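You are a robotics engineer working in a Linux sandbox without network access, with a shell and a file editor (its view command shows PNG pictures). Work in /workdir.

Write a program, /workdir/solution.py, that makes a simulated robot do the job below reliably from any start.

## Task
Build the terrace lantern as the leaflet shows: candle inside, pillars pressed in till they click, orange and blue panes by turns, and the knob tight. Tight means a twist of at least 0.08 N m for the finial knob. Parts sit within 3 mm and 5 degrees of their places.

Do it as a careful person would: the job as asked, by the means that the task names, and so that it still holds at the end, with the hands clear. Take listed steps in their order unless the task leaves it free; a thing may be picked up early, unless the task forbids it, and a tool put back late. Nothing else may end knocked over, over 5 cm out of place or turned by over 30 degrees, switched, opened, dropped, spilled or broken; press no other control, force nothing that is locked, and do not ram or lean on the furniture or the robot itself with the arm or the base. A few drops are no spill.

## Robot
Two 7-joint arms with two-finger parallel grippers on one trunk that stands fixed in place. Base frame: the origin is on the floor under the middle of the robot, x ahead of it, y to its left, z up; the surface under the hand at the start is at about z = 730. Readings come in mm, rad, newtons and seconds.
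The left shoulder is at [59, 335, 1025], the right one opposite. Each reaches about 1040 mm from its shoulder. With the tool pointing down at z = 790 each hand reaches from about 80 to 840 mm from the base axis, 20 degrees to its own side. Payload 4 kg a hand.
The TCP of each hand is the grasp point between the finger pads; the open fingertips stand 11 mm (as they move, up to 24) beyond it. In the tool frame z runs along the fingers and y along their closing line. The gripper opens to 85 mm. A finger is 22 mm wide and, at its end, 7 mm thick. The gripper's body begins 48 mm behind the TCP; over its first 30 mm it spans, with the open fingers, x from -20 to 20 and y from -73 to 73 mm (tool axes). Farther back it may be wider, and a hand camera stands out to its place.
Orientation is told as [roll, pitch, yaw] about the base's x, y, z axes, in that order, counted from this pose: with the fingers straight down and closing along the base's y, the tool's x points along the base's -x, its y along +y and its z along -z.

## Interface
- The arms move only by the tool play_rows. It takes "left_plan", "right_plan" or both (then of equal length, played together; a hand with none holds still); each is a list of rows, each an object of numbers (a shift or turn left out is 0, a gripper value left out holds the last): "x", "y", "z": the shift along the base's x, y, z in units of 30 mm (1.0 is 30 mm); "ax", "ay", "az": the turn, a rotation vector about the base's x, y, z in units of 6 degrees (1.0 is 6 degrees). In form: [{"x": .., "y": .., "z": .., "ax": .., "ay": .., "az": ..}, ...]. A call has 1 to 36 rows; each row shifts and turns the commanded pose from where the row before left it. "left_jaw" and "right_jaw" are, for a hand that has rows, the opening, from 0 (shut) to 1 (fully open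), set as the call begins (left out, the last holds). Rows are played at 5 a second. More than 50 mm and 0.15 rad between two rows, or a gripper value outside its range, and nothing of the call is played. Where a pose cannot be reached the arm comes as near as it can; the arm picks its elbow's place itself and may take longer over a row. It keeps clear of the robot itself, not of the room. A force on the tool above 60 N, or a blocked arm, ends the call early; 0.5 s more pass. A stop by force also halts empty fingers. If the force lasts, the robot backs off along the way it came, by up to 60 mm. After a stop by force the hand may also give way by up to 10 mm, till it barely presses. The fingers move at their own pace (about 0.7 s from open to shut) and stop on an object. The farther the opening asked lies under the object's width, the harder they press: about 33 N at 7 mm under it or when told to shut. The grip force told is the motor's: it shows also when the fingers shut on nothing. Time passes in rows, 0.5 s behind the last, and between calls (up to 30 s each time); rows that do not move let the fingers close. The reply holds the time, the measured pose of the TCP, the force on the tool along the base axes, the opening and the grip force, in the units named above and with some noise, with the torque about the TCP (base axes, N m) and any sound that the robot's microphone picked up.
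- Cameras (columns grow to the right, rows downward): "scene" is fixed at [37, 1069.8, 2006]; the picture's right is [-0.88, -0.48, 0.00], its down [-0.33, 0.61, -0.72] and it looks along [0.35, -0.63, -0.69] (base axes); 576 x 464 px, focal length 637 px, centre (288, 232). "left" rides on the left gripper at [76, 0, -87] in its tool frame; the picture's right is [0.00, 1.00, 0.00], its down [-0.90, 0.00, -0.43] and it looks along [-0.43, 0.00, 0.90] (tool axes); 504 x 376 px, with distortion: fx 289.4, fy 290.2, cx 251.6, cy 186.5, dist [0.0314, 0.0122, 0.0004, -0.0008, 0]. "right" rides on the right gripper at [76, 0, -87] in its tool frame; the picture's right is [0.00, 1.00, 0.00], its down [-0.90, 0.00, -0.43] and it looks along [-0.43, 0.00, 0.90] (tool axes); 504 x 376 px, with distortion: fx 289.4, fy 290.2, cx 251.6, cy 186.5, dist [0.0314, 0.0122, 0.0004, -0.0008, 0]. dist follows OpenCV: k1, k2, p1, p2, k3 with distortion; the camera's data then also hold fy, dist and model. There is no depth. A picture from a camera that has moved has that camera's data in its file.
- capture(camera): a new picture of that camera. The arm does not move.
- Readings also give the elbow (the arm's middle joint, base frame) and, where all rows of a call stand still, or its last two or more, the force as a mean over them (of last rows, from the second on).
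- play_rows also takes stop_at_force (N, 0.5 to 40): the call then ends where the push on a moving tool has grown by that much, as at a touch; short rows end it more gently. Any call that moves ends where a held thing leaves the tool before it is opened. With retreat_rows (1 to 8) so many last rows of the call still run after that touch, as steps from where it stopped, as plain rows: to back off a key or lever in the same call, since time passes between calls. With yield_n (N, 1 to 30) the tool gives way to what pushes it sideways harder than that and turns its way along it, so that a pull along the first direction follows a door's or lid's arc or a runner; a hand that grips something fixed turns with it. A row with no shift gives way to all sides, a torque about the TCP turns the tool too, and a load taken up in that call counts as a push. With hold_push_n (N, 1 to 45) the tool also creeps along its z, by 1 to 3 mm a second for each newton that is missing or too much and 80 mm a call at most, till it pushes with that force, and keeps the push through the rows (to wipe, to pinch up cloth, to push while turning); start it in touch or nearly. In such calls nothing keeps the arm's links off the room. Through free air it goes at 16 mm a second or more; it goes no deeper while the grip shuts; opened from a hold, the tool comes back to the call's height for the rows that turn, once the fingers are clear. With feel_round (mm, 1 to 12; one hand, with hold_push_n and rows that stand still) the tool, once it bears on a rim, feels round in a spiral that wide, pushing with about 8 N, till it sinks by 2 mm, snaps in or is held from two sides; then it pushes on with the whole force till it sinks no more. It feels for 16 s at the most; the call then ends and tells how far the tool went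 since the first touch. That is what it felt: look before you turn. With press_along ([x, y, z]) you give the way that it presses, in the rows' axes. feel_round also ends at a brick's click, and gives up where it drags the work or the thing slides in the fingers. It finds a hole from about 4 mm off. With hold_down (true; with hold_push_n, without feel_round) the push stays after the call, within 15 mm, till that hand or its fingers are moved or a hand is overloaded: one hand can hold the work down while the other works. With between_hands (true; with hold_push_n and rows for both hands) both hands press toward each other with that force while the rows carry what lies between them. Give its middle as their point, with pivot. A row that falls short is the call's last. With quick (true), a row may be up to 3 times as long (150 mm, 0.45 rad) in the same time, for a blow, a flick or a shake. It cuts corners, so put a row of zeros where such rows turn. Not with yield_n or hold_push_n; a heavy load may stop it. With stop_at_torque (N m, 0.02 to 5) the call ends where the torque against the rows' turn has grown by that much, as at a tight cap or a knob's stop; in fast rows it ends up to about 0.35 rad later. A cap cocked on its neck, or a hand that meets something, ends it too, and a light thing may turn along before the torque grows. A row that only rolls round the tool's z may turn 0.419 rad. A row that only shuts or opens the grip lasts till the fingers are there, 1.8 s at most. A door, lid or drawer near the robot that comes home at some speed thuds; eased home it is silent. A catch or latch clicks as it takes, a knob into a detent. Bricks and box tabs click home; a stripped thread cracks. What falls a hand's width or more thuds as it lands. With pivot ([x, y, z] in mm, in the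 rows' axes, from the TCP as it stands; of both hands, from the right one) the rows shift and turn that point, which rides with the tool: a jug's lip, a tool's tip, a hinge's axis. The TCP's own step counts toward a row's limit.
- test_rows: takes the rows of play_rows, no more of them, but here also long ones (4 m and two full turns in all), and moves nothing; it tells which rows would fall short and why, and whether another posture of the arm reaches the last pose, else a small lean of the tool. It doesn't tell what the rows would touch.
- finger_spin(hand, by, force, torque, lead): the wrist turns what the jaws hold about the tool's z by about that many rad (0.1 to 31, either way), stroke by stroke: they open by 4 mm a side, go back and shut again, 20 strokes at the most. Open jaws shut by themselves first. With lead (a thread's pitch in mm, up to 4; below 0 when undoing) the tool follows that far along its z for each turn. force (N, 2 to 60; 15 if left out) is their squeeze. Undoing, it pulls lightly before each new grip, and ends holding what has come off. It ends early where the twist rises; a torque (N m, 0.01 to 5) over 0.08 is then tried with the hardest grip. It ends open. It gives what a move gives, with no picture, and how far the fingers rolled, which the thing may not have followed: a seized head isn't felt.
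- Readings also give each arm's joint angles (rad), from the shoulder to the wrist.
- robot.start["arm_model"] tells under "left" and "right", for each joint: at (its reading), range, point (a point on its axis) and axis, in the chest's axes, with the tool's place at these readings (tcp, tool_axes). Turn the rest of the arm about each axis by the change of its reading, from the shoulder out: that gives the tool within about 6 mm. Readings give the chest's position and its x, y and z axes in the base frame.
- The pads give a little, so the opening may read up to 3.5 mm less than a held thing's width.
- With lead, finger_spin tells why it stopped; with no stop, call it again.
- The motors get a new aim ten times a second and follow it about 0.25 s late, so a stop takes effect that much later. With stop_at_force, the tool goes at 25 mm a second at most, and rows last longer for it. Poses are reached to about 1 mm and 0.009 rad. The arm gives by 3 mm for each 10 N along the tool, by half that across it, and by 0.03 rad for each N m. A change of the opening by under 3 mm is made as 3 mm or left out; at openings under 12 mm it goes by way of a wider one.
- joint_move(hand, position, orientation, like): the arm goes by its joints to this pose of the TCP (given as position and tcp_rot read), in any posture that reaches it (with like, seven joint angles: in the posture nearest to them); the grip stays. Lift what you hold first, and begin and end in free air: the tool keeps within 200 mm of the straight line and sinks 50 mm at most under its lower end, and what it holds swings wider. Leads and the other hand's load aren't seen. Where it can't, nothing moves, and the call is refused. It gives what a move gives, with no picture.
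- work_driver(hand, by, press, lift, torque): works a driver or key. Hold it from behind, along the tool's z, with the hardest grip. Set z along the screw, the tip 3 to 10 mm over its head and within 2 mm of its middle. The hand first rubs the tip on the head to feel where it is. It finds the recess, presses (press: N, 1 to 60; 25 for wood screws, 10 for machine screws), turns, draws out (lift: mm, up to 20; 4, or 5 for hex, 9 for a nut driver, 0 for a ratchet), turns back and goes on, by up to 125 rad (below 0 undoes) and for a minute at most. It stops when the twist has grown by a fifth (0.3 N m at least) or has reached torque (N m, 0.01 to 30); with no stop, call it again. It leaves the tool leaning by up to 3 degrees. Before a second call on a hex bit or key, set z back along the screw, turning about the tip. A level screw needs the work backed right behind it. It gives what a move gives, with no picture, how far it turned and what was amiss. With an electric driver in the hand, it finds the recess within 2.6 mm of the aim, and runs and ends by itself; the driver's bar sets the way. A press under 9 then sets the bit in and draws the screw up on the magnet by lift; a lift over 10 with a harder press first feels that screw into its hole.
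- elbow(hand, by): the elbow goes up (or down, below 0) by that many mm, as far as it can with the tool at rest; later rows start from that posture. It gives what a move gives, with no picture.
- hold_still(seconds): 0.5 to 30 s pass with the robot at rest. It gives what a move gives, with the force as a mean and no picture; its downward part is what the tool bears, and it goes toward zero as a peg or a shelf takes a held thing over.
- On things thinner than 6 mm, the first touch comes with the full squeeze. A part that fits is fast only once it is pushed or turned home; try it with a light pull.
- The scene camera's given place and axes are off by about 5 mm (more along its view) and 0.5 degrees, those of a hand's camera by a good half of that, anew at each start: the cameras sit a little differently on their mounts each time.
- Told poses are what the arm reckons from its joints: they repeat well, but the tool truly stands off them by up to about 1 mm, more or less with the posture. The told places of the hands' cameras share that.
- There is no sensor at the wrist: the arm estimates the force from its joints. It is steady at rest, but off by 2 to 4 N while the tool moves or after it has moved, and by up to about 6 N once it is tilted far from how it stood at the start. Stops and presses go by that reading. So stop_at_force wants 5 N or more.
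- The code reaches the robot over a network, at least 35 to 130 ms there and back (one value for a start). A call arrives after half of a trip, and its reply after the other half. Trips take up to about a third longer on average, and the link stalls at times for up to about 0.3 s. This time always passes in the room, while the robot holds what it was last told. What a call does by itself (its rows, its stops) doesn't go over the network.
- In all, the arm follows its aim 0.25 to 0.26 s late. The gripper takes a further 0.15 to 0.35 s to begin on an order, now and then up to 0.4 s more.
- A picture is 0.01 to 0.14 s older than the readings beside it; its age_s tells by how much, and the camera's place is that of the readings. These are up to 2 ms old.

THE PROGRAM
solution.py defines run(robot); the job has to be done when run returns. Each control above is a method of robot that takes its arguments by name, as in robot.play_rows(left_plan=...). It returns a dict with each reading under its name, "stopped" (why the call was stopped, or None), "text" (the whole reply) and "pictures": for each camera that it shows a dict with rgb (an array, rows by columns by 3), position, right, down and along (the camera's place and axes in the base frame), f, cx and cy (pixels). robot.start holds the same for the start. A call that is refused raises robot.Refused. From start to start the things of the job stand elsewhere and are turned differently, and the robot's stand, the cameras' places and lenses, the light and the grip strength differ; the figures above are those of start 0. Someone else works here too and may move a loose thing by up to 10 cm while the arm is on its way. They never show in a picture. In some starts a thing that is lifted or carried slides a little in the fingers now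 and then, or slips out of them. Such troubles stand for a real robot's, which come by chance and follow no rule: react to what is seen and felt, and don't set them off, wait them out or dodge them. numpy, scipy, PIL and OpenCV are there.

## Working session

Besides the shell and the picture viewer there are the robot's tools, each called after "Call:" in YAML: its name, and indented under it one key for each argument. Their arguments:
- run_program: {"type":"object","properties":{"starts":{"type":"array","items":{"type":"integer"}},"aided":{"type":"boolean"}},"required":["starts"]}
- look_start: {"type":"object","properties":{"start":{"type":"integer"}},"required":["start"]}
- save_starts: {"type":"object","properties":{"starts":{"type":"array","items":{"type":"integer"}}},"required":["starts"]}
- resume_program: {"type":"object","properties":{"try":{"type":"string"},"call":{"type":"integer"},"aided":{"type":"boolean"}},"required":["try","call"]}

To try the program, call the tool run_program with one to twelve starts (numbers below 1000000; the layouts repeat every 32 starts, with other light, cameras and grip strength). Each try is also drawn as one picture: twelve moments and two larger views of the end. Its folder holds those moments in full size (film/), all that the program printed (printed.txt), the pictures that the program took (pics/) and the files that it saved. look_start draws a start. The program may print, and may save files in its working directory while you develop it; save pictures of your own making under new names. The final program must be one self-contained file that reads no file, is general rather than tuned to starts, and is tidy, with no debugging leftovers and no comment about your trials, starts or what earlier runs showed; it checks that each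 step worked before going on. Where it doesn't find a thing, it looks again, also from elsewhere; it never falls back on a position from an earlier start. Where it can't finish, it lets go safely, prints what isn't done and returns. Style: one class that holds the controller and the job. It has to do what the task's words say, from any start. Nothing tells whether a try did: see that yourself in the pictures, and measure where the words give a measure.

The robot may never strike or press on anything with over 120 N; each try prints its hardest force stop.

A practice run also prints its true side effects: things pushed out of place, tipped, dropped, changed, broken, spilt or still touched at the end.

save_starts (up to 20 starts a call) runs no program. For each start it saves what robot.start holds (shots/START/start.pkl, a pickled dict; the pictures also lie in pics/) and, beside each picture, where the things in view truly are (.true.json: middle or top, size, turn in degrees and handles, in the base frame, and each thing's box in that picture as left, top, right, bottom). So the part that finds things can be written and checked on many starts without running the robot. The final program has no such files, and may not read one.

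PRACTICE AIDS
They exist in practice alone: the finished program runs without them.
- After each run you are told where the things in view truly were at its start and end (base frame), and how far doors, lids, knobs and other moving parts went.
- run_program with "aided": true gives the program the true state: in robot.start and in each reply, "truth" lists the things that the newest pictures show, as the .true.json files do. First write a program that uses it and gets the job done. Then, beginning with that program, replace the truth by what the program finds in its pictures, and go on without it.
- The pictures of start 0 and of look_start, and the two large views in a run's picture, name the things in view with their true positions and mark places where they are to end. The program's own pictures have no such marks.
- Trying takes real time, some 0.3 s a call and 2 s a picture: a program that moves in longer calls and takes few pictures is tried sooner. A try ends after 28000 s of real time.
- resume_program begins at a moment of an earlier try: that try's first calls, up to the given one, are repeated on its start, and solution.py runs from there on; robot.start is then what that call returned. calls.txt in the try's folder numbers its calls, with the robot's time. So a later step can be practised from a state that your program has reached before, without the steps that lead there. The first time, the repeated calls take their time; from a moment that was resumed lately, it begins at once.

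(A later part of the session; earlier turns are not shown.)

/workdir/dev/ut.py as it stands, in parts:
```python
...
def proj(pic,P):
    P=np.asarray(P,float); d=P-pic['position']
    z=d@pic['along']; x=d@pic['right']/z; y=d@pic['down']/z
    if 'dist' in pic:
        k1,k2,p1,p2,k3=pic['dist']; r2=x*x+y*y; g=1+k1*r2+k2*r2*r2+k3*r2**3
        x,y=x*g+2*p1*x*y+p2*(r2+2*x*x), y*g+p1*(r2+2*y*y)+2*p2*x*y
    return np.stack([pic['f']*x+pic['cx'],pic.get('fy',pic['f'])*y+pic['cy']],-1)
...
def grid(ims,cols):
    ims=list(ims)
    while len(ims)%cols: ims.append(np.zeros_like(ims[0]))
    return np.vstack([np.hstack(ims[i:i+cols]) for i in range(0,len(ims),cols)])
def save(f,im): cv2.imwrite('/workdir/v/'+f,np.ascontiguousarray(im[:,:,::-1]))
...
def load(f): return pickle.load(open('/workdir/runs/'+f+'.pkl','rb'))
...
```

Call:
run_program:
  starts: [96,100,101,102,103,109,110,115,119,122,123,125]
  aided: true

```text
start 96: the program ran to its end; ended at 104 s after 82 calls; force stops 0; side effects: none; picture: runs/016_start96/film.png
truly, at the start (base frame, mm): candle cup middle [699.0, 190.0, 756.0], turned -90.0 degrees; candle middle [699.0, 265.0, 770.0], turned -90.0 degrees; orange glass pane middle [589.0, 280.0, 797.0], turned 0.0 degrees; blue glass pane middle [589.0, 204.0, 797.0], turned 0.0 degrees; orange glass pane middle [589.0, 242.0, 797.0], turned 0.0 degrees; blue glass pane middle [589.0, 166.0, 797.0], turned 0.0 degrees; orange glass pane middle [589.0, 128.0, 797.0], turned 0.0 degrees; blue glass pane middle [589.0, 90.0, 797.0], turned 0.0 degrees; lantern roof middle [762.0, -218.0, 786.0], turned -63.0 degrees; copper cowl middle [508.0, 257.0, 744.0], turned -75.0 degrees; lantern pillar middle [564.0, -145.0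, 799.0], turned -90.0 degrees; lantern pillar middle [564.0, -205.0, 799.0], turned -90.0 degrees; lantern pillar middle [564.0, -265.0, 799.0], turned -90.0 degrees; lantern pillar middle [624.0, -145.0, 799.0], turned -90.0 degrees; lantern pillar middle [624.0, -205.0, 799.0], turned -90.0 degrees; lantern pillar middle [624.0, -265.0, 799.0], turned -90.0 degrees
truly, at the end (base frame, mm): candle cup middle [699.0, 190.0, 756.0], turned -90.0 degrees; candle middle [699.0, 265.0, 770.0], turned -90.0 degrees; orange glass pane middle [589.0, 280.0, 797.0], turned 0.0 degrees; blue glass pane middle [589.0, 204.0, 797.0], turned 0.0 degrees; orange glass pane middle [589.0, 242.0, 797.0], turned 0.0 degrees; blue glass pane middle [589.0, 166.0, 797.0], turned 0.0 degrees; orange glass pane middle [589.0, 128.0, 797.0], turned 0.0 degrees; blue glass pane middle [589.0, 90.0, 797.0], turned 0.0 degrees; lantern roof middle [762.0, -218.0, 786.0], turned -63.0 degrees; copper cowl middle [508.0, 257.0, 744.0], turned -75.0 degrees; lantern pillar middle [564.0, -145.0, 799.0], turned -90.0 degrees; lantern pillar middle [564.0, -205.0, 799.0], turned -90.0 degrees; lantern pillar middle [564.0, -265.0, 799.0], turned -90.0 degrees; lantern pillar middle [624.0, -145.0, 799.0], turned -90.0 degrees; lantern pillar middle [624.0, -205.0, 799.0], turned -90.0 degrees; lantern pillar middle [624.0, -265.0, 799.0], turned -90.0 degrees

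start 100: the program ran to its end; ended at 102 s after 82 calls; force stops 0; side effects: none; picture: runs/016_start100/film.png
truly, at the start (base frame, mm): candle cup middle [520.0, 31.0, 756.0], turned 83.0 degrees; candle middle [699.0, 215.0, 770.0], turned -90.0 degrees; orange glass pane middle [589.0, 230.0, 797.0], turned 0.0 degrees; blue glass pane middle [589.0, 154.0, 797.0], turned 0.0 degrees; orange glass pane middle [589.0, 192.0, 797.0], turned 0.0 degrees; blue glass pane middle [589.0, 116.0, 797.0], turned 0.0 degrees; orange glass pane middle [589.0, 78.0, 797.0], turned 0.0 degrees; blue glass pane middle [589.0, 40.0, 797.0], turned 0.0 degrees; lantern roof middle [734.0, -275.0, 786.0], turned -90.0 degrees; copper cowl middle [510.0, -161.0, 745.0], turned 51.0 degrees; lantern pillar middle [564.0, -195.0, 799.0], turned -90.0 degrees; lantern pillar middle [564.0, -255.0, 799.0], turned -90.0 degrees; lantern pillar middle [564.0, -315.0, 799.0], turned -90.0 degrees; lantern pillar middle [624.0, -195.0, 799.0], turned -90.0 degrees; lantern pillar middle [624.0, -255.0, 799.0], turned -90.0 degrees; lantern pillar middle [624.0, -315.0, 799.0], turned -90.0 degrees
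truly, at the end (base frame, mm): candle cup middle [520.0, 31.0, 756.0], turned 83.0 degrees; candle middle [699.0, 215.0, 770.0], turned -90.0 degrees; orange glass pane middle [589.0, 230.0, 797.0], turned 0.0 degrees; blue glass pane middle [589.0, 154.0, 797.0], turned 0.0 degrees; blue glass pane middle [589.0, 116.0, 797.0], turned 0.0 degrees; orange glass pane middle [589.0, 78.0, 797.0], turned 0.0 degrees; blue glass pane middle [589.0, 40.0, 797.0], turned 0.0 degrees; copper cowl middle [510.0, -161.0, 745.0], turned 51.0 degrees; lantern pillar middle [564.0, -195.0, 799.0], turned -90.0 degrees; lantern pillar middle [564.0, -255.0, 799.0], turned -90.0 degrees; lantern pillar middle [564.0, -315.0, 799.0], turned -90.0 degrees; lantern pillar middle [624.0, -195.0, 799.0], turned -90.0 degrees; lantern pillar middle [624.0, -255.0, 799.0], turned -90.0 degrees; lantern pillar middle [624.0, -315.0, 799.0], turned -90.0 degrees; finial knob middle [576.0, -95.0, 757.0], turned 166.0 degrees; lantern base middle [694.0, -60.0, 755.0], turned -90.0 degrees

start 101: the program ran to its end; ended at 103 s after 82 calls; force stops 0; side effects: none; picture: runs/016_start101/film.png
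truly, at the start (base frame, mm): candle cup middle [509.0, 269.0, 750.0], turned -168.0 degrees; candle middle [699.0, 315.0, 770.0], turned -90.0 degrees; orange glass pane middle [589.0, 330.0, 797.0], turned 0.0 degrees; blue glass pane middle [589.0, 254.0, 797.0], turned 0.0 degrees; orange glass pane middle [589.0, 292.0, 797.0], turned 0.0 degrees; blue glass pane middle [589.0, 216.0, 797.0], turned 0.0 degrees; orange glass pane middle [589.0, 178.0, 797.0], turned 0.0 degrees; blue glass pane middle [589.0, 140.0, 797.0], turned 0.0 degrees; lantern roof middle [750.0, -206.0, 786.0], turned -71.0 degrees; copper cowl middle [510.0, 123.0, 745.0], turned 143.0 degrees; lantern pillar middle [564.0, -95.0, 799.0], turned -90.0 degrees; lantern pillar middle [564.0, -155.0, 799.0], turned -90.0 degrees; lantern pillar middle [564.0, -215.0, 799.0], turned -90.0 degrees; lantern pillar middle [624.0, -95.0, 799.0], turned -90.0 degrees; lantern pillar middle [624.0, -155.0, 799.0], turned -90.0 degrees; lantern pillar middle [624.0, -215.0, 799.0], turned -90.0 degrees
truly, at the end (base frame, mm): candle cup middle [509.0, 269.0, 750.0], turned -168.0 degrees; candle middle [699.0, 315.0, 770.0], turned -90.0 degrees; orange glass pane middle [589.0, 330.0, 797.0], turned 0.0 degrees; blue glass pane middle [589.0, 254.0, 797.0], turned 0.0 degrees; orange glass pane middle [589.0, 292.0, 797.0], turned 0.0 degrees; blue glass pane middle [589.0, 216.0, 797.0], turned 0.0 degrees; orange glass pane middle [589.0, 178.0, 797.0], turned 0.0 degrees; blue glass pane middle [589.0, 140.0, 797.0], turned 0.0 degrees; lantern roof middle [750.0, -206.0, 786.0], turned -71.0 degrees; copper cowl middle [510.0, 123.0, 745.0], turned 143.0 degrees; lantern pillar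 middle [564.0, -95.0, 799.0], turned -90.0 degrees; lantern pillar middle [564.0, -155.0, 799.0], turned -90.0 degrees; lantern pillar middle [564.0, -215.0, 799.0], turned -90.0 degrees; lantern pillar middle [624.0, -95.0, 799.0], turned -90.0 degrees; lantern pillar middle [624.0, -155.0, 799.0], turned -90.0 degrees; lantern pillar middle [624.0, -215.0, 799.0], turned -90.0 degrees

start 102: the program ran to its end; ended at 104 s after 82 calls; force stops 0; side effects: none; picture: runs/016_start102/film.png
truly, at the start (base frame, mm): candle cup middle [521.0, 159.0, 756.0], turned -148.0 degrees; candle middle [699.0, 265.0, 770.0], turned -90.0 degrees; orange glass pane middle [589.0, 280.0, 797.0], turned 0.0 degrees; blue glass pane middle [589.0, 204.0, 797.0], turned 0.0 degrees; orange glass pane middle [589.0, 242.0, 797.0], turned 0.0 degrees; blue glass pane middle [589.0, 166.0, 797.0], turned 0.0 degrees; orange glass pane middle [589.0, 128.0, 797.0], turned 0.0 degrees; blue glass pane middle [589.0, 90.0, 797.0], turned 0.0 degrees; lantern roof middle [768.0, -244.0, 786.0], turned -176.0 degrees; copper cowl middle [802.0, -57.0, 749.0], turned 25.0 degrees; lantern pillar middle [564.0, -145.0, 799.0], turned -90.0 degrees; lantern pillar middle [564.0, -205.0, 799.0], turned -90.0 degrees; lantern pillar middle [564.0, -265.0, 799.0], turned -90.0 degrees; lantern pillar middle [624.0, -145.0, 799.0], turned -90.0 degrees; lantern pillar middle [624.0, -205.0, 799.0], turned -90.0 degrees; lantern pillar middle [624.0, -265.0, 799.0], turned -90.0 degrees
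truly, at the end (base frame, mm): candle cup middle [521.0, 159.0, 756.0], turned -148.0 degrees; candle middle [699.0, 265.0, 770.0], turned -90.0 degrees; orange glass pane middle [589.0, 280.0, 797.0], turned 0.0 degrees; blue glass pane middle [589.0, 204.0, 797.0], turned 0.0 degrees; orange glass pane middle [589.0, 242.0, 797.0], turned 0.0 degrees; blue glass pane middle [589.0, 166.0, 797.0], turned 0.0 degrees; orange glass pane middle [589.0, 128.0, 797.0], turned 0.0 degrees; blue glass pane middle [589.0, 90.0, 797.0], turned 0.0 degrees; lantern roof middle [768.0, -244.0, 786.0], turned -176.0 degrees; copper cowl middle [802.0, -57.0, 749.0], turned 25.0 degrees; lantern pillar middle [564.0, -145.0, 799.0], turned -90.0 degrees; lantern pillar middle [564.0, -205.0, 799.0], turned -90.0 degrees; lantern pillar middle [564.0, -265.0, 799.0], turned -90.0 degrees; lantern pillar middle [624.0, -145.0, 799.0], turned -90.0 degrees; lantern pillar middle [624.0, -205.0, 799.0], turned -90.0 degrees; lantern pillar middle [624.0, -265.0, 799.0], turned -90.0 degrees

start 103: the program ran to its end; ended at 108 s after 82 calls; force stops 0; side effects: none; picture: runs/016_start103/film.png
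truly, at the start (base frame, mm): candle cup middle [593.0, 66.0, 756.0], turned 105.0 degrees; candle middle [749.0, 315.0, 770.0], turned -90.0 degrees; orange glass pane middle [639.0, 330.0, 797.0], turned 0.0 degrees; blue glass pane middle [639.0, 254.0, 797.0], turned 0.0 degrees; orange glass pane middle [639.0, 292.0, 797.0], turned 0.0 degrees; blue glass pane middle [639.0, 216.0, 797.0], turned 0.0 degrees; orange glass pane middle [639.0, 178.0, 797.0], turned 0.0 degrees; blue glass pane middle [639.0, 140.0, 797.0], turned 0.0 degrees; lantern roof middle [768.0, -181.0, 786.0], turned -77.0 degrees; copper cowl middle [565.0, 150.0, 748.0], turned -94.0 degrees; lantern pillar middle [614.0, -95.0, 799.0], turned -90.0 degrees; lantern pillar middle [614.0, -155.0, 799.0], turned -90.0 degrees; lantern pillar middle [614.0, -215.0, 799.0], turned -90.0 degrees; lantern pillar middle [674.0, -95.0, 799.0], turned -90.0 degrees; lantern pillar middle [674.0, -155.0, 799.0], turned -90.0 degrees; lantern pillar middle [674.0, -215.0, 799.0], turned -90.0 degrees
truly, at the end (base frame, mm): candle cup middle [593.0, 66.0, 756.0], turned 105.0 degrees; candle middle [749.0, 315.0, 770.0], turned -90.0 degrees; orange glass pane middle [639.0, 330.0, 797.0], turned 0.0 degrees; blue glass pane middle [639.0, 254.0, 797.0], turned 0.0 degrees; orange glass pane middle [639.0, 292.0, 797.0], turned 0.0 degrees; blue glass pane middle [639.0, 216.0, 797.0], turned 0.0 degrees; orange glass pane middle [639.0, 178.0, 797.0], turned 0.0 degrees; blue glass pane middle [639.0, 140.0, 797.0], turned 0.0 degrees; lantern roof middle [768.0, -181.0, 786.0], turned -77.0 degrees; copper cowl middle [565.0, 150.0, 748.0], turned -94.0 degrees; lantern pillar middle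 [614.0, -95.0, 799.0], turned -90.0 degrees; lantern pillar middle [614.0, -155.0, 799.0], turned -90.0 degrees; lantern pillar middle [614.0, -215.0, 799.0], turned -90.0 degrees; finial knob middle [647.0, 19.0, 757.0], turned -177.0 degrees; lantern base middle [744.0, 40.0, 755.0], turned -90.0 degrees; lantern work board middle [729.0, 40.0, 747.0], turned -90.0 degrees

start 109: the program ran to its end; ended at 103 s after 82 calls; force stops 0; side effects: none; picture: runs/016_start109/film.png
truly, at the start (base frame, mm): candle cup middle [559.0, 332.0, 751.0], turned 10.0 degrees; candle middle [749.0, 315.0, 770.0], turned -90.0 degrees; orange glass pane middle [639.0, 330.0, 797.0], turned 0.0 degrees; blue glass pane middle [639.0, 254.0, 797.0], turned 0.0 degrees; orange glass pane middle [639.0, 292.0, 797.0], turned 0.0 degrees; blue glass pane middle [639.0, 216.0, 797.0], turned 0.0 degrees; orange glass pane middle [639.0, 178.0, 797.0], turned 0.0 degrees; blue glass pane middle [639.0, 140.0, 797.0], turned 0.0 degrees; lantern roof middle [778.0, -214.0, 786.0], turned -157.0 degrees; copper cowl middle [749.0, 165.0, 749.0], turned -90.0 degrees; lantern pillar middle [614.0, -95.0, 799.0], turned -90.0 degrees; lantern pillar middle [614.0, -155.0, 799.0], turned -90.0 degrees; lantern pillar middle [614.0, -215.0, 799.0], turned -90.0 degrees; lantern pillar middle [674.0, -95.0, 799.0], turned -90.0 degrees; lantern pillar middle [674.0, -155.0, 799.0], turned -90.0 degrees; lantern pillar middle [674.0, -215.0, 799.0], turned -90.0 degrees
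truly, at the end (base frame, mm): candle cup middle [559.0, 332.0, 751.0], turned 10.0 degrees; candle middle [749.0, 315.0, 770.0], turned -90.0 degrees; orange glass pane middle [639.0, 330.0, 797.0], turned 0.0 degrees; blue glass pane middle [639.0, 254.0, 797.0], turned 0.0 degrees; orange glass pane middle [639.0, 292.0, 797.0], turned 0.0 degrees; blue glass pane middle [639.0, 216.0, 797.0], turned 0.0 degrees; orange glass pane middle [639.0, 178.0, 797.0], turned 0.0 degrees; blue glass pane middle [639.0, 140.0, 797.0], turned 0.0 degrees; lantern roof middle [778.0, -214.0, 786.0], turned -157.0 degrees; copper cowl middle [749.0, 165.0, 749.0], turned -90.0 degrees; lantern pillar middle [614.0, -95.0, 799.0], turned -90.0 degrees; lantern pillar middle [614.0, -155.0, 799.0], turned -90.0 degrees; lantern pillar middle [614.0, -215.0, 799.0], turned -90.0 degrees; lantern pillar middle [674.0, -95.0, 799.0], turned -90.0 degrees; lantern pillar middle [674.0, -155.0, 799.0], turned -90.0 degrees; finial knob middle [637.0, -40.0, 757.0], turned -40.0 degrees

start 110: the program ran to its end; ended at 106 s after 82 calls; force stops 0; side effects: none; picture: runs/016_start110/film.png
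truly, at the start (base frame, mm): candle cup middle [867.0, 53.0, 756.0], turned 88.0 degrees; candle middle [749.0, 365.0, 770.0], turned -90.0 degrees; orange glass pane middle [639.0, 380.0, 797.0], turned 0.0 degrees; blue glass pane middle [639.0, 304.0, 797.0], turned 0.0 degrees; orange glass pane middle [639.0, 342.0, 797.0], turned 0.0 degrees; blue glass pane middle [639.0, 266.0, 797.0], turned 0.0 degrees; orange glass pane middle [639.0, 228.0, 797.0], turned 0.0 degrees; blue glass pane middle [639.0, 190.0, 797.0], turned 0.0 degrees; lantern roof middle [773.0, -137.0, 786.0], turned 76.0 degrees; copper cowl middle [562.0, 271.0, 746.0], turned 120.0 degrees; lantern pillar middle [614.0, -45.0, 799.0], turned -90.0 degrees; lantern pillar middle [614.0, -105.0, 799.0], turned -90.0 degrees; lantern pillar middle [614.0, -165.0, 799.0], turned -90.0 degrees; lantern pillar middle [674.0, -45.0, 799.0], turned -90.0 degrees; lantern pillar middle [674.0, -105.0, 799.0], turned -90.0 degrees; lantern pillar middle [674.0, -165.0, 799.0], turned -90.0 degrees
truly, at the end (base frame, mm): candle cup middle [867.0, 53.0, 756.0], turned 88.0 degrees; candle middle [749.0, 365.0, 770.0], turned -90.0 degrees; orange glass pane middle [639.0, 380.0, 797.0], turned 0.0 degrees; blue glass pane middle [639.0, 304.0, 797.0], turned 0.0 degrees; orange glass pane middle [639.0, 342.0, 797.0], turned 0.0 degrees; blue glass pane middle [639.0, 266.0, 797.0], turned 0.0 degrees; orange glass pane middle [639.0, 228.0, 797.0], turned 0.0 degrees; blue glass pane middle [639.0, 190.0, 797.0], turned 0.0 degrees; lantern roof middle [773.0, -137.0, 786.0], turned 76.0 degrees; copper cowl middle [562.0, 271.0, 746.0], turned 120.0 degrees; lantern pillar middle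 [614.0, -45.0, 799.0], turned -90.0 degrees; lantern pillar middle [614.0, -105.0, 799.0], turned -90.0 degrees; lantern pillar middle [614.0, -165.0, 799.0], turned -90.0 degrees; lantern pillar middle [674.0, -45.0, 799.0], turned -90.0 degrees; lantern pillar middle [674.0, -105.0, 799.0], turned -90.0 degrees; lantern pillar middle [674.0, -165.0, 799.0], turned -90.0 degrees

start 115: the program ran to its end; ended at 106 s after 82 calls; force stops 0; side effects: none; picture: runs/016_start115/film.png
truly, at the start (base frame, mm): candle cup middle [749.0, 190.0, 756.0], turned -90.0 degrees; candle middle [749.0, 265.0, 770.0], turned -90.0 degrees; orange glass pane middle [639.0, 280.0, 797.0], turned 0.0 degrees; blue glass pane middle [639.0, 204.0, 797.0], turned 0.0 degrees; orange glass pane middle [639.0, 242.0, 797.0], turned 0.0 degrees; blue glass pane middle [639.0, 166.0, 797.0], turned 0.0 degrees; orange glass pane middle [639.0, 128.0, 797.0], turned 0.0 degrees; blue glass pane middle [639.0, 90.0, 797.0], turned 0.0 degrees; lantern roof middle [780.0, -258.0, 786.0], turned -171.0 degrees; copper cowl middle [844.0, -71.0, 749.0], turned -7.0 degrees; lantern pillar middle [614.0, -145.0, 799.0], turned -90.0 degrees; lantern pillar middle [614.0, -205.0, 799.0], turned -90.0 degrees; lantern pillar middle [614.0, -265.0, 799.0], turned -90.0 degrees; lantern pillar middle [674.0, -145.0, 799.0], turned -90.0 degrees; lantern pillar middle [674.0, -205.0, 799.0], turned -90.0 degrees; lantern pillar middle [674.0, -265.0, 799.0], turned -90.0 degrees
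truly, at the end (base frame, mm): candle cup middle [749.0, 190.0, 756.0], turned -90.0 degrees; candle middle [749.0, 265.0, 770.0], turned -90.0 degrees; orange glass pane middle [639.0, 280.0, 797.0], turned 0.0 degrees; blue glass pane middle [639.0, 204.0, 797.0], turned 0.0 degrees; orange glass pane middle [639.0, 242.0, 797.0], turned 0.0 degrees; blue glass pane middle [639.0, 166.0, 797.0], turned 0.0 degrees; orange glass pane middle [639.0, 128.0, 797.0], turned 0.0 degrees; blue glass pane middle [639.0, 90.0, 797.0], turned 0.0 degrees; lantern roof middle [780.0, -258.0, 786.0], turned -171.0 degrees; copper cowl middle [844.0, -71.0, 749.0], turned -7.0 degrees; lantern pillar middle [614.0, -145.0, 799.0], turned -90.0 degrees; lantern pillar middle [614.0, -205.0, 799.0], turned -90.0 degrees; lantern pillar middle [614.0, -265.0, 799.0], turned -90.0 degrees; lantern pillar middle [674.0, -205.0, 799.0], turned -90.0 degrees; lantern pillar middle [674.0, -265.0, 799.0], turned -90.0 degrees; finial knob middle [629.0, -110.0, 757.0], turned -103.0 degrees

start 119: the program ran to its end; ended at 105 s after 82 calls; force stops 0; side effects: none; picture: runs/016_start119/film.png
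truly, at the start (base frame, mm): candle cup middle [506.0, 245.0, 750.0], turned 104.0 degrees; candle middle [722.0, 395.0, 770.0], turned -81.0 degrees; orange glass pane middle [589.0, 380.0, 797.0], turned 0.0 degrees; blue glass pane middle [589.0, 304.0, 797.0], turned 0.0 degrees; orange glass pane middle [589.0, 342.0, 797.0], turned 0.0 degrees; blue glass pane middle [589.0, 266.0, 797.0], turned 0.0 degrees; orange glass pane middle [589.0, 228.0, 797.0], turned 0.0 degrees; blue glass pane middle [589.0, 190.0, 797.0], turned 0.0 degrees; lantern roof middle [757.0, -146.0, 786.0], turned 18.0 degrees; copper cowl middle [521.0, 320.0, 749.0], turned 105.0 degrees; lantern pillar middle [564.0, -45.0, 799.0], turned -90.0 degrees; lantern pillar middle [564.0, -105.0, 799.0], turned -90.0 degrees; lantern pillar middle [564.0, -165.0, 799.0], turned -90.0 degrees; lantern pillar middle [624.0, -45.0, 799.0], turned -90.0 degrees; lantern pillar middle [624.0, -105.0, 799.0], turned -90.0 degrees; lantern pillar middle [624.0, -165.0, 799.0], turned -90.0 degrees
truly, at the end (base frame, mm): candle cup middle [506.0, 245.0, 750.0], turned 104.0 degrees; orange glass pane middle [589.0, 380.0, 797.0], turned 0.0 degrees; blue glass pane middle [589.0, 304.0, 797.0], turned 0.0 degrees; orange glass pane middle [589.0, 342.0, 797.0], turned 0.0 degrees; blue glass pane middle [589.0, 266.0, 797.0], turned 0.0 degrees; orange glass pane middle [589.0, 228.0, 797.0], turned 0.0 degrees; blue glass pane middle [589.0, 190.0, 797.0], turned 0.0 degrees; lantern roof middle [757.0, -146.0, 786.0], turned 18.0 degrees; copper cowl middle [521.0, 320.0, 749.0], turned 105.0 degrees; lantern pillar middle [564.0, -45.0, 799.0], turned -90.0 degrees; lantern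 pillar middle [564.0, -105.0, 799.0], turned -90.0 degrees; lantern pillar middle [564.0, -165.0, 799.0], turned -90.0 degrees; lantern pillar middle [624.0, -45.0, 799.0], turned -90.0 degrees; lantern pillar middle [624.0, -105.0, 799.0], turned -90.0 degrees; lantern pillar middle [624.0, -165.0, 799.0], turned -90.0 degrees; finial knob middle [523.0, -17.0, 757.0], turned 7.0 degrees

start 122: the program ran to its end; ended at 96 s after 82 calls; force stops 0; side effects: none; picture: runs/016_start122/film.png
truly, at the start (base frame, mm): candle cup middle [572.0, 199.0, 756.0], turned -152.0 degrees; candle middle [749.0, 265.0, 770.0], turned -90.0 degrees; orange glass pane middle [639.0, 280.0, 797.0], turned 0.0 degrees; blue glass pane middle [639.0, 204.0, 797.0], turned 0.0 degrees; orange glass pane middle [639.0, 242.0, 797.0], turned 0.0 degrees; blue glass pane middle [639.0, 166.0, 797.0], turned 0.0 degrees; orange glass pane middle [639.0, 128.0, 797.0], turned 0.0 degrees; blue glass pane middle [639.0, 90.0, 797.0], turned 0.0 degrees; lantern roof middle [815.0, -220.0, 786.0], turned -14.0 degrees; copper cowl middle [565.0, 107.0, 748.0], turned 61.0 degrees; lantern pillar middle [614.0, -145.0, 799.0], turned -90.0 degrees; lantern pillar middle [614.0, -205.0, 799.0], turned -90.0 degrees; lantern pillar middle [614.0, -265.0, 799.0], turned -90.0 degrees; lantern pillar middle [674.0, -145.0, 799.0], turned -90.0 degrees; lantern pillar middle [674.0, -205.0, 799.0], turned -90.0 degrees; lantern pillar middle [674.0, -265.0, 799.0], turned -90.0 degrees
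truly, at the end (base frame, mm): candle cup middle [572.0, 199.0, 756.0], turned -152.0 degrees; candle middle [749.0, 265.0, 770.0], turned -90.0 degrees; orange glass pane middle [639.0, 280.0, 797.0], turned 0.0 degrees; blue glass pane middle [639.0, 204.0, 797.0], turned 0.0 degrees; orange glass pane middle [639.0, 242.0, 797.0], turned 0.0 degrees; blue glass pane middle [639.0, 166.0, 797.0], turned 0.0 degrees; orange glass pane middle [639.0, 128.0, 797.0], turned 0.0 degrees; blue glass pane middle [639.0, 90.0, 797.0], turned 0.0 degrees; lantern roof middle [815.0, -220.0, 786.0], turned -14.0 degrees; copper cowl middle [565.0, 107.0, 748.0], turned 61.0 degrees; lantern pillar middle [614.0, -145.0, 799.0], turned -90.0 degrees; lantern pillar middle [614.0, -205.0, 799.0], turned -90.0 degrees; lantern pillar middle [614.0, -265.0, 799.0], turned -90.0 degrees; lantern pillar middle [674.0, -205.0, 799.0], turned -90.0 degrees; lantern pillar middle [674.0, -265.0, 799.0], turned -90.0 degrees; finial knob middle [600.0, -111.0, 757.0], turned 113.0 degrees

start 123: the program ran to its end; ended at 104 s after 82 calls; force stops 0; side effects: none; picture: runs/016_start123/film.png
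truly, at the start (base frame, mm): candle cup middle [506.0, 181.0, 750.0], turned -100.0 degrees; candle middle [699.0, 215.0, 770.0], turned -90.0 degrees; orange glass pane middle [589.0, 230.0, 797.0], turned 0.0 degrees; blue glass pane middle [589.0, 154.0, 797.0], turned 0.0 degrees; orange glass pane middle [589.0, 192.0, 797.0], turned 0.0 degrees; blue glass pane middle [589.0, 116.0, 797.0], turned 0.0 degrees; orange glass pane middle [589.0, 78.0, 797.0], turned 0.0 degrees; blue glass pane middle [589.0, 40.0, 797.0], turned 0.0 degrees; lantern roof middle [734.0, -275.0, 786.0], turned -90.0 degrees; copper cowl middle [529.0, -64.0, 749.0], turned 114.0 degrees; lantern pillar middle [564.0, -195.0, 799.0], turned -90.0 degrees; lantern pillar middle [564.0, -255.0, 799.0], turned -90.0 degrees; lantern pillar middle [564.0, -315.0, 799.0], turned -90.0 degrees; lantern pillar middle [624.0, -195.0, 799.0], turned -90.0 degrees; lantern pillar middle [624.0, -255.0, 799.0], turned -90.0 degrees; lantern pillar middle [624.0, -315.0, 799.0], turned -90.0 degrees
truly, at the end (base frame, mm): candle cup middle [506.0, 181.0, 750.0], turned -100.0 degrees; orange glass pane middle [589.0, 230.0, 797.0], turned 0.0 degrees; blue glass pane middle [589.0, 154.0, 797.0], turned 0.0 degrees; orange glass pane middle [589.0, 192.0, 797.0], turned 0.0 degrees; blue glass pane middle [589.0, 116.0, 797.0], turned 0.0 degrees; orange glass pane middle [589.0, 78.0, 797.0], turned 0.0 degrees; blue glass pane middle [589.0, 40.0, 797.0], turned 0.0 degrees; lantern roof middle [734.0, -275.0, 786.0], turned -90.0 degrees; copper cowl middle [529.0, -64.0, 749.0], turned 114.0 degrees; lantern pillar middle [564.0, -195.0, 799.0], turned -90.0 degrees; lantern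 pillar middle [564.0, -255.0, 799.0], turned -90.0 degrees; lantern pillar middle [564.0, -315.0, 799.0], turned -90.0 degrees; lantern pillar middle [624.0, -195.0, 799.0], turned -90.0 degrees; lantern pillar middle [624.0, -255.0, 799.0], turned -90.0 degrees; lantern pillar middle [624.0, -315.0, 799.0], turned -90.0 degrees; finial knob middle [529.0, -168.0, 757.0], turned 89.0 degrees

start 125: the program ran to its end; ended at 108 s after 82 calls; force stops 0; side effects: none; picture: runs/016_start125/film.png
truly, at the start (base frame, mm): candle cup middle [575.0, -23.0, 756.0], turned 57.0 degrees; candle middle [699.0, 265.0, 770.0], turned -90.0 degrees; orange glass pane middle [589.0, 280.0, 797.0], turned 0.0 degrees; blue glass pane middle [589.0, 204.0, 797.0], turned 0.0 degrees; orange glass pane middle [589.0, 242.0, 797.0], turned 0.0 degrees; blue glass pane middle [589.0, 166.0, 797.0], turned 0.0 degrees; orange glass pane middle [589.0, 128.0, 797.0], turned 0.0 degrees; blue glass pane middle [589.0, 90.0, 797.0], turned 0.0 degrees; lantern roof middle [734.0, -225.0, 786.0], turned -90.0 degrees; copper cowl middle [803.0, -53.0, 749.0], turned -172.0 degrees; lantern pillar middle [564.0, -145.0, 799.0], turned -90.0 degrees; lantern pillar middle [564.0, -205.0, 799.0], turned -90.0 degrees; lantern pillar middle [564.0, -265.0, 799.0], turned -90.0 degrees; lantern pillar middle [624.0, -145.0, 799.0], turned -90.0 degrees; lantern pillar middle [624.0, -205.0, 799.0], turned -90.0 degrees; lantern pillar middle [624.0, -265.0, 799.0], turned -90.0 degrees
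truly, at the end (base frame, mm): candle cup middle [575.0, -23.0, 756.0], turned 57.0 degrees; candle middle [699.0, 265.0, 770.0], turned -90.0 degrees; orange glass pane middle [589.0, 280.0, 797.0], turned 0.0 degrees; blue glass pane middle [589.0, 204.0, 797.0], turned 0.0 degrees; orange glass pane middle [589.0, 242.0, 797.0], turned 0.0 degrees; blue glass pane middle [589.0, 166.0, 797.0], turned 0.0 degrees; orange glass pane middle [589.0, 128.0, 797.0], turned 0.0 degrees; blue glass pane middle [589.0, 90.0, 797.0], turned 0.0 degrees; lantern roof middle [734.0, -225.0, 786.0], turned -90.0 degrees; copper cowl middle [803.0, -53.0, 749.0], turned -172.0 degrees; lantern pillar middle [564.0, -145.0, 799.0], turned -90.0 degrees; lantern pillar middle [564.0, -205.0, 799.0], turned -90.0 degrees; lantern pillar middle [564.0, -265.0, 799.0], turned -90.0 degrees; lantern pillar middle [624.0, -145.0, 799.0], turned -90.0 degrees; lantern pillar middle [624.0, -205.0, 799.0], turned -90.0 degrees; lantern pillar middle [624.0, -265.0, 799.0], turned -90.0 degrees
```

```bash
cd /workdir; cat > dev/dat.py <<'E'
from ut import *
import glob
def datas():
    out={}
    for f in sorted(glob.glob('/workdir/runs/*/data.pkl')):
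        out[int(f.split('start')[1].split('/')[0])]=pickle.load(open(f,'rb'))
    return out
def tr(d,n): return [t for t in d['truth'] if (t['name']==n if n=='candle' else n in t['name'])]
E
cat > dev/g3.py <<'E'
from dat import *
D=datas()
names=['left_survey','right_survey','cowl','cup','knob','pane2','pillar0','candle','roof']
ks=list(D)
ims=[]
for s in ks[:14:2]:
    for n in ['left_survey','cup','knob','pane2','pillar0']:
        ims.append(cv2.resize(D[s]['pics'][n]['rgb'][::-1,::-1],None,fx=0.6,fy=0.6,interpolation=cv2.INTER_AREA))
save('a.png',grid(ims,5))
E
cd dev; python g3.py
```

```text
(no output)
```

View /workdir/v/a.png

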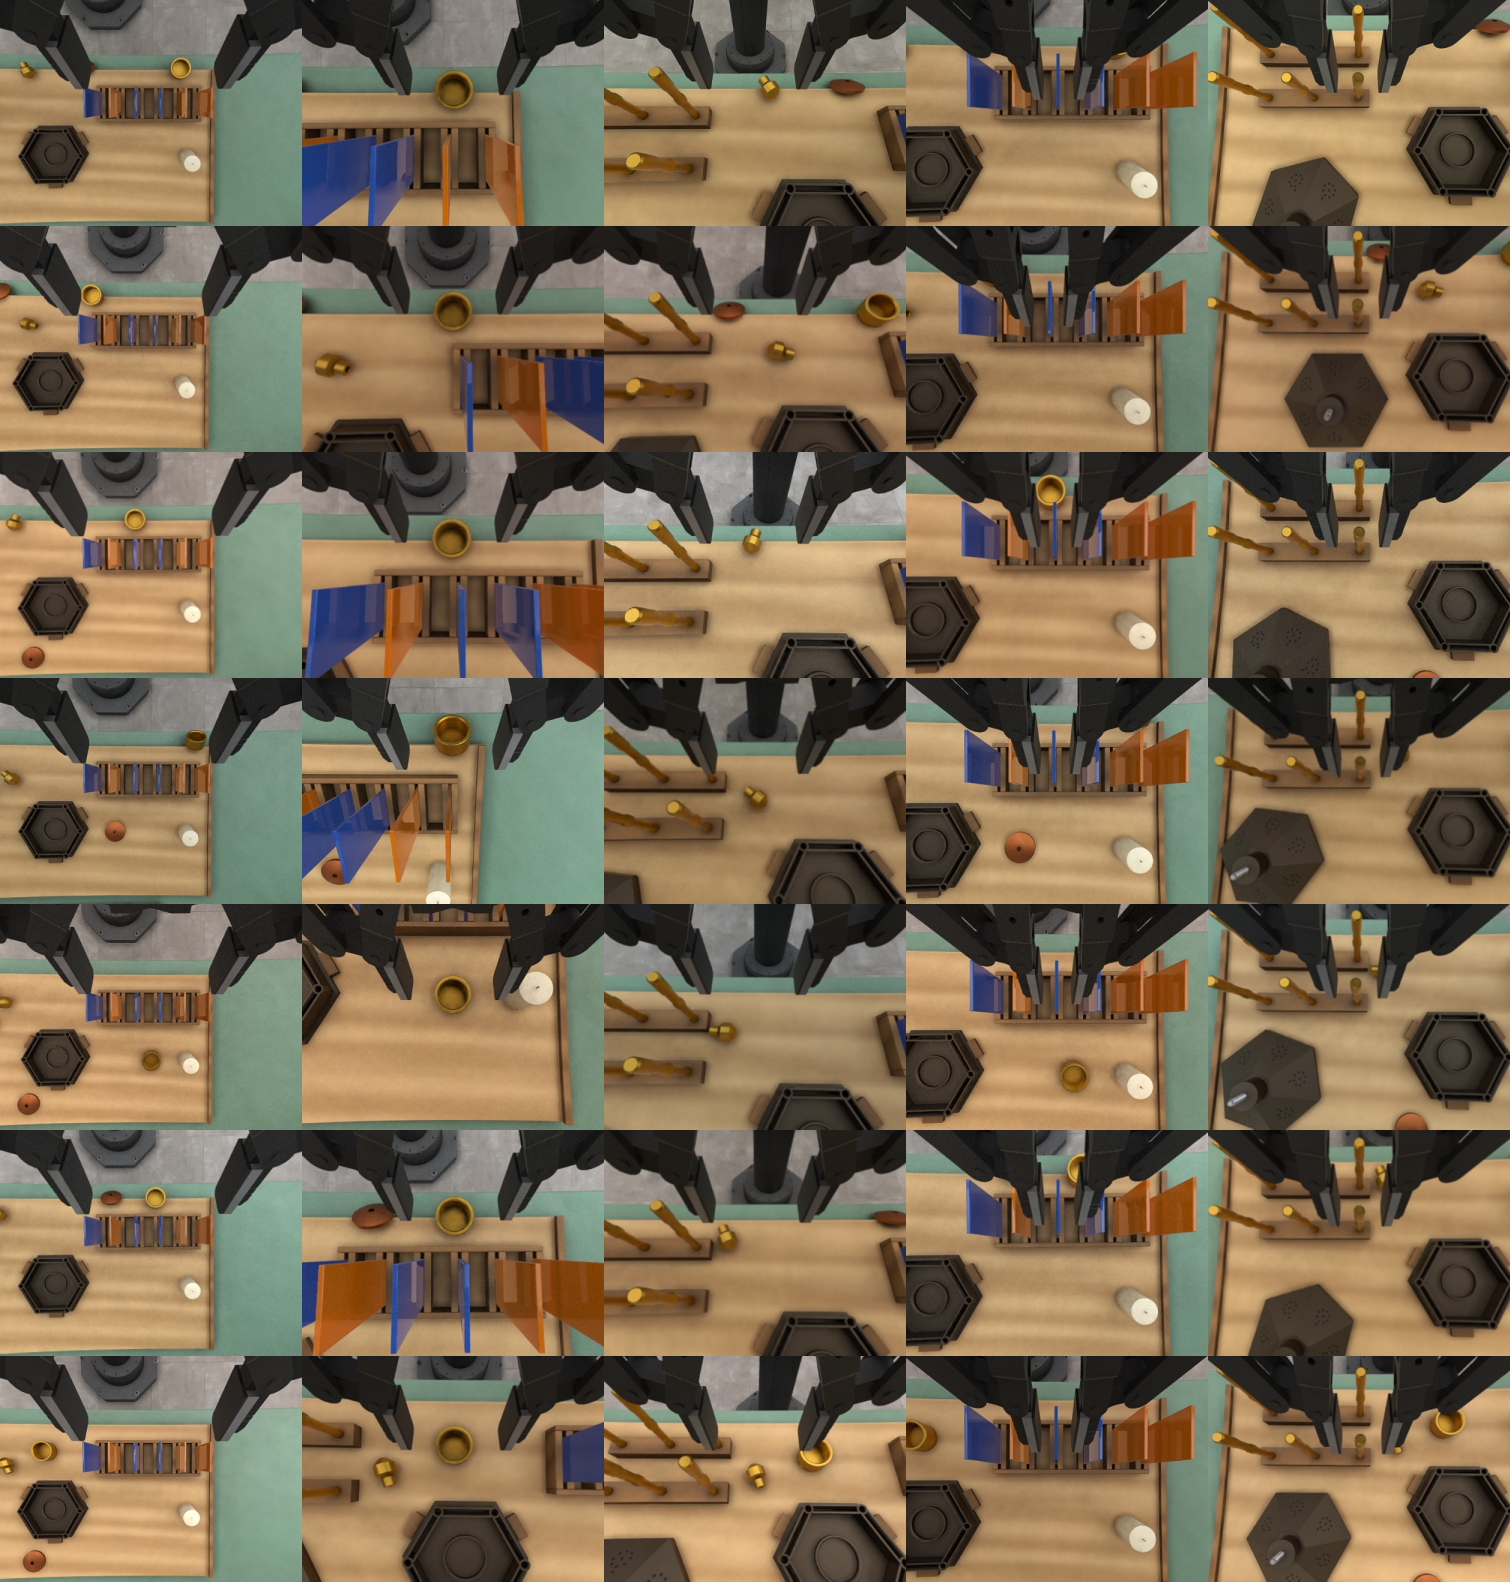

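```bash
cd /workdir/dev; cat > g4.py <<'E'
from dat import *
D=datas(); rng=np.random.default_rng(0)
def wood(im):
    p=im[::3,::3].reshape(-1,3).astype(float)+1; r,g,b=p.T
    m=(r/g>1.08)&(r/g<1.55)&(b/g>0.45)&(b/g<0.88)&(g>50)
    q=p[m]; q=q[q[:,1]>np.percentile(q[:,1],30)]
    return np.median(q,0),m.mean()
def cyl(c,r,z0,z1,n=150):
    a=rng.uniform(0,6.283,n); q=r*np.sqrt(rng.uniform(0,1,n)); return np.c_[c[0]+q*np.cos(a),c[1]+q*np.sin(a),rng.uniform(z0,z1,n)]
S={}
for s,d in D.items():
    o=d['origin']; W=np.array([[*wood(p['rgb'])[0],wood(p['rgb'])[1]] for n,p in d['pics'].items() if p['hand']=='left'])
    print(s,np.log(W[:,0]/W[:,1]).mean().round(2),np.log(W[:,0]/W[:,1]).std().round(3),np.log(W[:,2]/W[:,1]).mean().round(2),np.log(W[:,2]/W[:,1]).std().round(3),W[:,1].min(),W[:,1].max(),W[:,3].min().round(2))
    def add(k,n,P):
        p=d['pics'][n]; w=wood(p['rgb'])[0]; uv=np.round(proj(p,P)).astype(int); ok=(uv>0).all(1)&(uv[:,0]<504)&(uv[:,1]<376)
        im=cv2.GaussianBlur(p['rgb'],(0,0),0.7)
        S.setdefault(k,[]).append((im[uv[ok,1],uv[ok,0]]+3.)/(w+2))
    c=tr(d,'cup')[0]['centre']; add('cup','cup',cyl(c,15,c[2]-5,c[2]+5))
    c=tr(d,'cowl')[0]['centre']; add('cowl','cowl',cyl(c,14,c[2],c[2]+1)); add('cowl','cowl_hi',cyl(c,13,c[2],c[2]+1))
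    c=tr(d,'candle')[0]['centre']; add('candle','candle',cyl(c,11,750,790)); add('candle','left_survey',cyl(c,10,750,790))
    c=tr(d,'roof')[0]['centre']; add('roof','right_survey',cyl(c,45,755,756))
    add('pillar','pillar0',cyl(o+[624,-145,0],2,800,850)); add('pillar','right_survey',cyl(o+[624,-265,0],1,780,848))
    for k in tr(d,'knob')[:1]: add('knob','knob',cyl(k['centre'],6,755,759))
    P=cyl(o+[589,90,0],20,800,845); P[:,1]=o[1]+90; add('blue','left_survey',P)
    P=cyl(o+[589,280,0],20,800,845); P[:,1]=o[1]+280; add('orange','left_survey',P)
    P=cyl(o+[589,128,0],20,800,845); P[:,1]=o[1]+128; add('orange','left_survey',P); P[:,2]=849; add('orange','pane1',P)
    add('rack','pillar0',cyl(o+[624,-165,0],9,755,760)); 
    P=cyl(o+[589,185,0],25,750,760); add('rack','pane2',P+[15,0,0])
    add('wood','left_cal5',cyl(o+[694,-10,0],150,745,745)[rng.uniform(size=150)<2]*1) if 0 else add('wood','left_survey',cyl(o+[790,130,0],40,745,745))
    add('table','left_survey',cyl(o+[700,400,0],30,730,730))
col=dict(cup=(255,200,0),cowl=(255,0,0),candle=(255,255,255),roof=(120,120,120),pillar=(200,255,0),knob=(255,255,120),blue=(60,60,255),orange=(255,120,0),rack=(255,0,255),wood=(0,255,255),table=(0,160,0))
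A=np.zeros((800,750,3),np.uint8);B=A.copy()
for k,v in S.items():
    v=np.vstack(v); a=np.log(v[:,0]/v[:,1]); b=np.log(v[:,2]/v[:,1]); l=np.log(v[:,1])
    print(k,*[np.percentile(x,[3,20,50,80,97]).round(2).tolist() for x in (a,b,l)])
    for x,y,z in zip(a,b,l):
        cv2.circle(A,(int(375+400*x),int(330-250*y)),1,col[k],-1); cv2.circle(B,(int(600+230*z),int(330-250*y)),1,col[k],-1)
for i,k in enumerate(col): cv2.putText(A,k,(5,15+15*i),0,0.5,col[k],1)
for t in np.arange(-2,2.1,0.25):
    for I,x0,sx in ((A,375,400),(B,600,230)):
        cv2.putText(I,'%.2f'%t,(int(x0+sx*t),795),0,0.35,(255,255,255)); cv2.putText(I,'%.2f'%t,(710,int(330-250*t)),0,0.35,(255,255,255))
save('a.png',np.hstack([A,B]))
E
python g4.py
```

```text
20 0.21 0.003 -0.36 0.004 130.0 161.0 0.24
3 0.17 0.004 -0.35 0.005 134.0 161.0 0.35
100 0.23 0.003 -0.36 0.005 130.0 153.0 0.37
101 0.16 0.004 -0.31 0.005 131.0 162.0 0.34
102 0.24 0.001 -0.37 0.005 141.0 162.0 0.33
103 0.17 0.004 -0.36 0.005 147.0 175.0 0.35
109 0.2 0.004 -0.34 0.006 137.0 169.0 0.27
110 0.22 0.003 -0.37 0.007 151.0 182.0 0.27
115 0.24 0.002 -0.36 0.005 150.0 171.0 0.34
119 0.22 0.004 -0.34 0.005 139.0 152.0 0.28
122 0.2 0.003 -0.34 0.004 151.0 183.0 0.3
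123 0.18 0.003 -0.36 0.005 166.0 198.0 0.33
125 0.23 0.003 -0.35 0.005 137.0 167.0 0.38
96 0.22 0.004 -0.36 0.005 125.0 164.0 0.29
cup [0.07, 0.09, 0.12, 0.24, 0.36] [-2.27, -1.28, -0.8, -0.68, -0.61] [-1.82, -1.16, -0.73, -0.48, -0.33]
cowl [0.31, 0.35, 0.37, 0.39, 0.43] [-0.37, -0.26, -0.22, -0.2, -0.17] [-1.52, -1.02, -0.68, -0.45, -0.32]
candle [-0.21, -0.17, -0.16, -0.15, -0.1] [0.12, 0.2, 0.21, 0.22, 0.26] [-0.09, 0.08, 0.17, 0.39, 0.42]
roof [-0.15, -0.07, -0.05, -0.04, 0.03] [0.03, 0.12, 0.15, 0.17, 0.21] [-1.54, -1.09, -0.97, -0.89, -0.73]
pillar [0.04, 0.1, 0.17, 0.24, 0.3] [-0.9, -0.67, -0.48, -0.27, -0.14] [-0.94, -0.82, -0.65, -0.51, -0.08]
blue [-0.64, -0.36, -0.23, -0.15, -0.1] [0.56, 0.71, 0.82, 0.94, 1.08] [-1.2, -0.98, -0.87, -0.73, -0.5]
orange [0.02, 0.18, 0.27, 0.36, 0.46] [-1.17, -0.75, -0.25, -0.17, 0.03] [-0.99, -0.75, -0.49, -0.36, -0.24]
rack [-0.17, 0.01, 0.07, 0.09, 0.11] [-0.05, -0.03, -0.0, 0.07, 0.56] [-1.22, -0.74, -0.58, -0.51, -0.44]
wood [-0.02, -0.01, 0.01, 0.02, 0.03] [-0.05, -0.03, -0.01, 0.0, 0.02] [-0.07, -0.04, 0.01, 0.08, 0.12]
table [-0.44, -0.43, -0.43, -0.42, -0.41] [0.19, 0.2, 0.21, 0.21, 0.22] [-0.09, -0.07, -0.05, -0.03, 0.0]
knob [0.03, 0.04, 0.05, 0.14, 0.26] [-1.39, -0.85, -0.61, -0.57, -0.52] [-0.97, -0.69, -0.09, 0.09, 0.2]
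```

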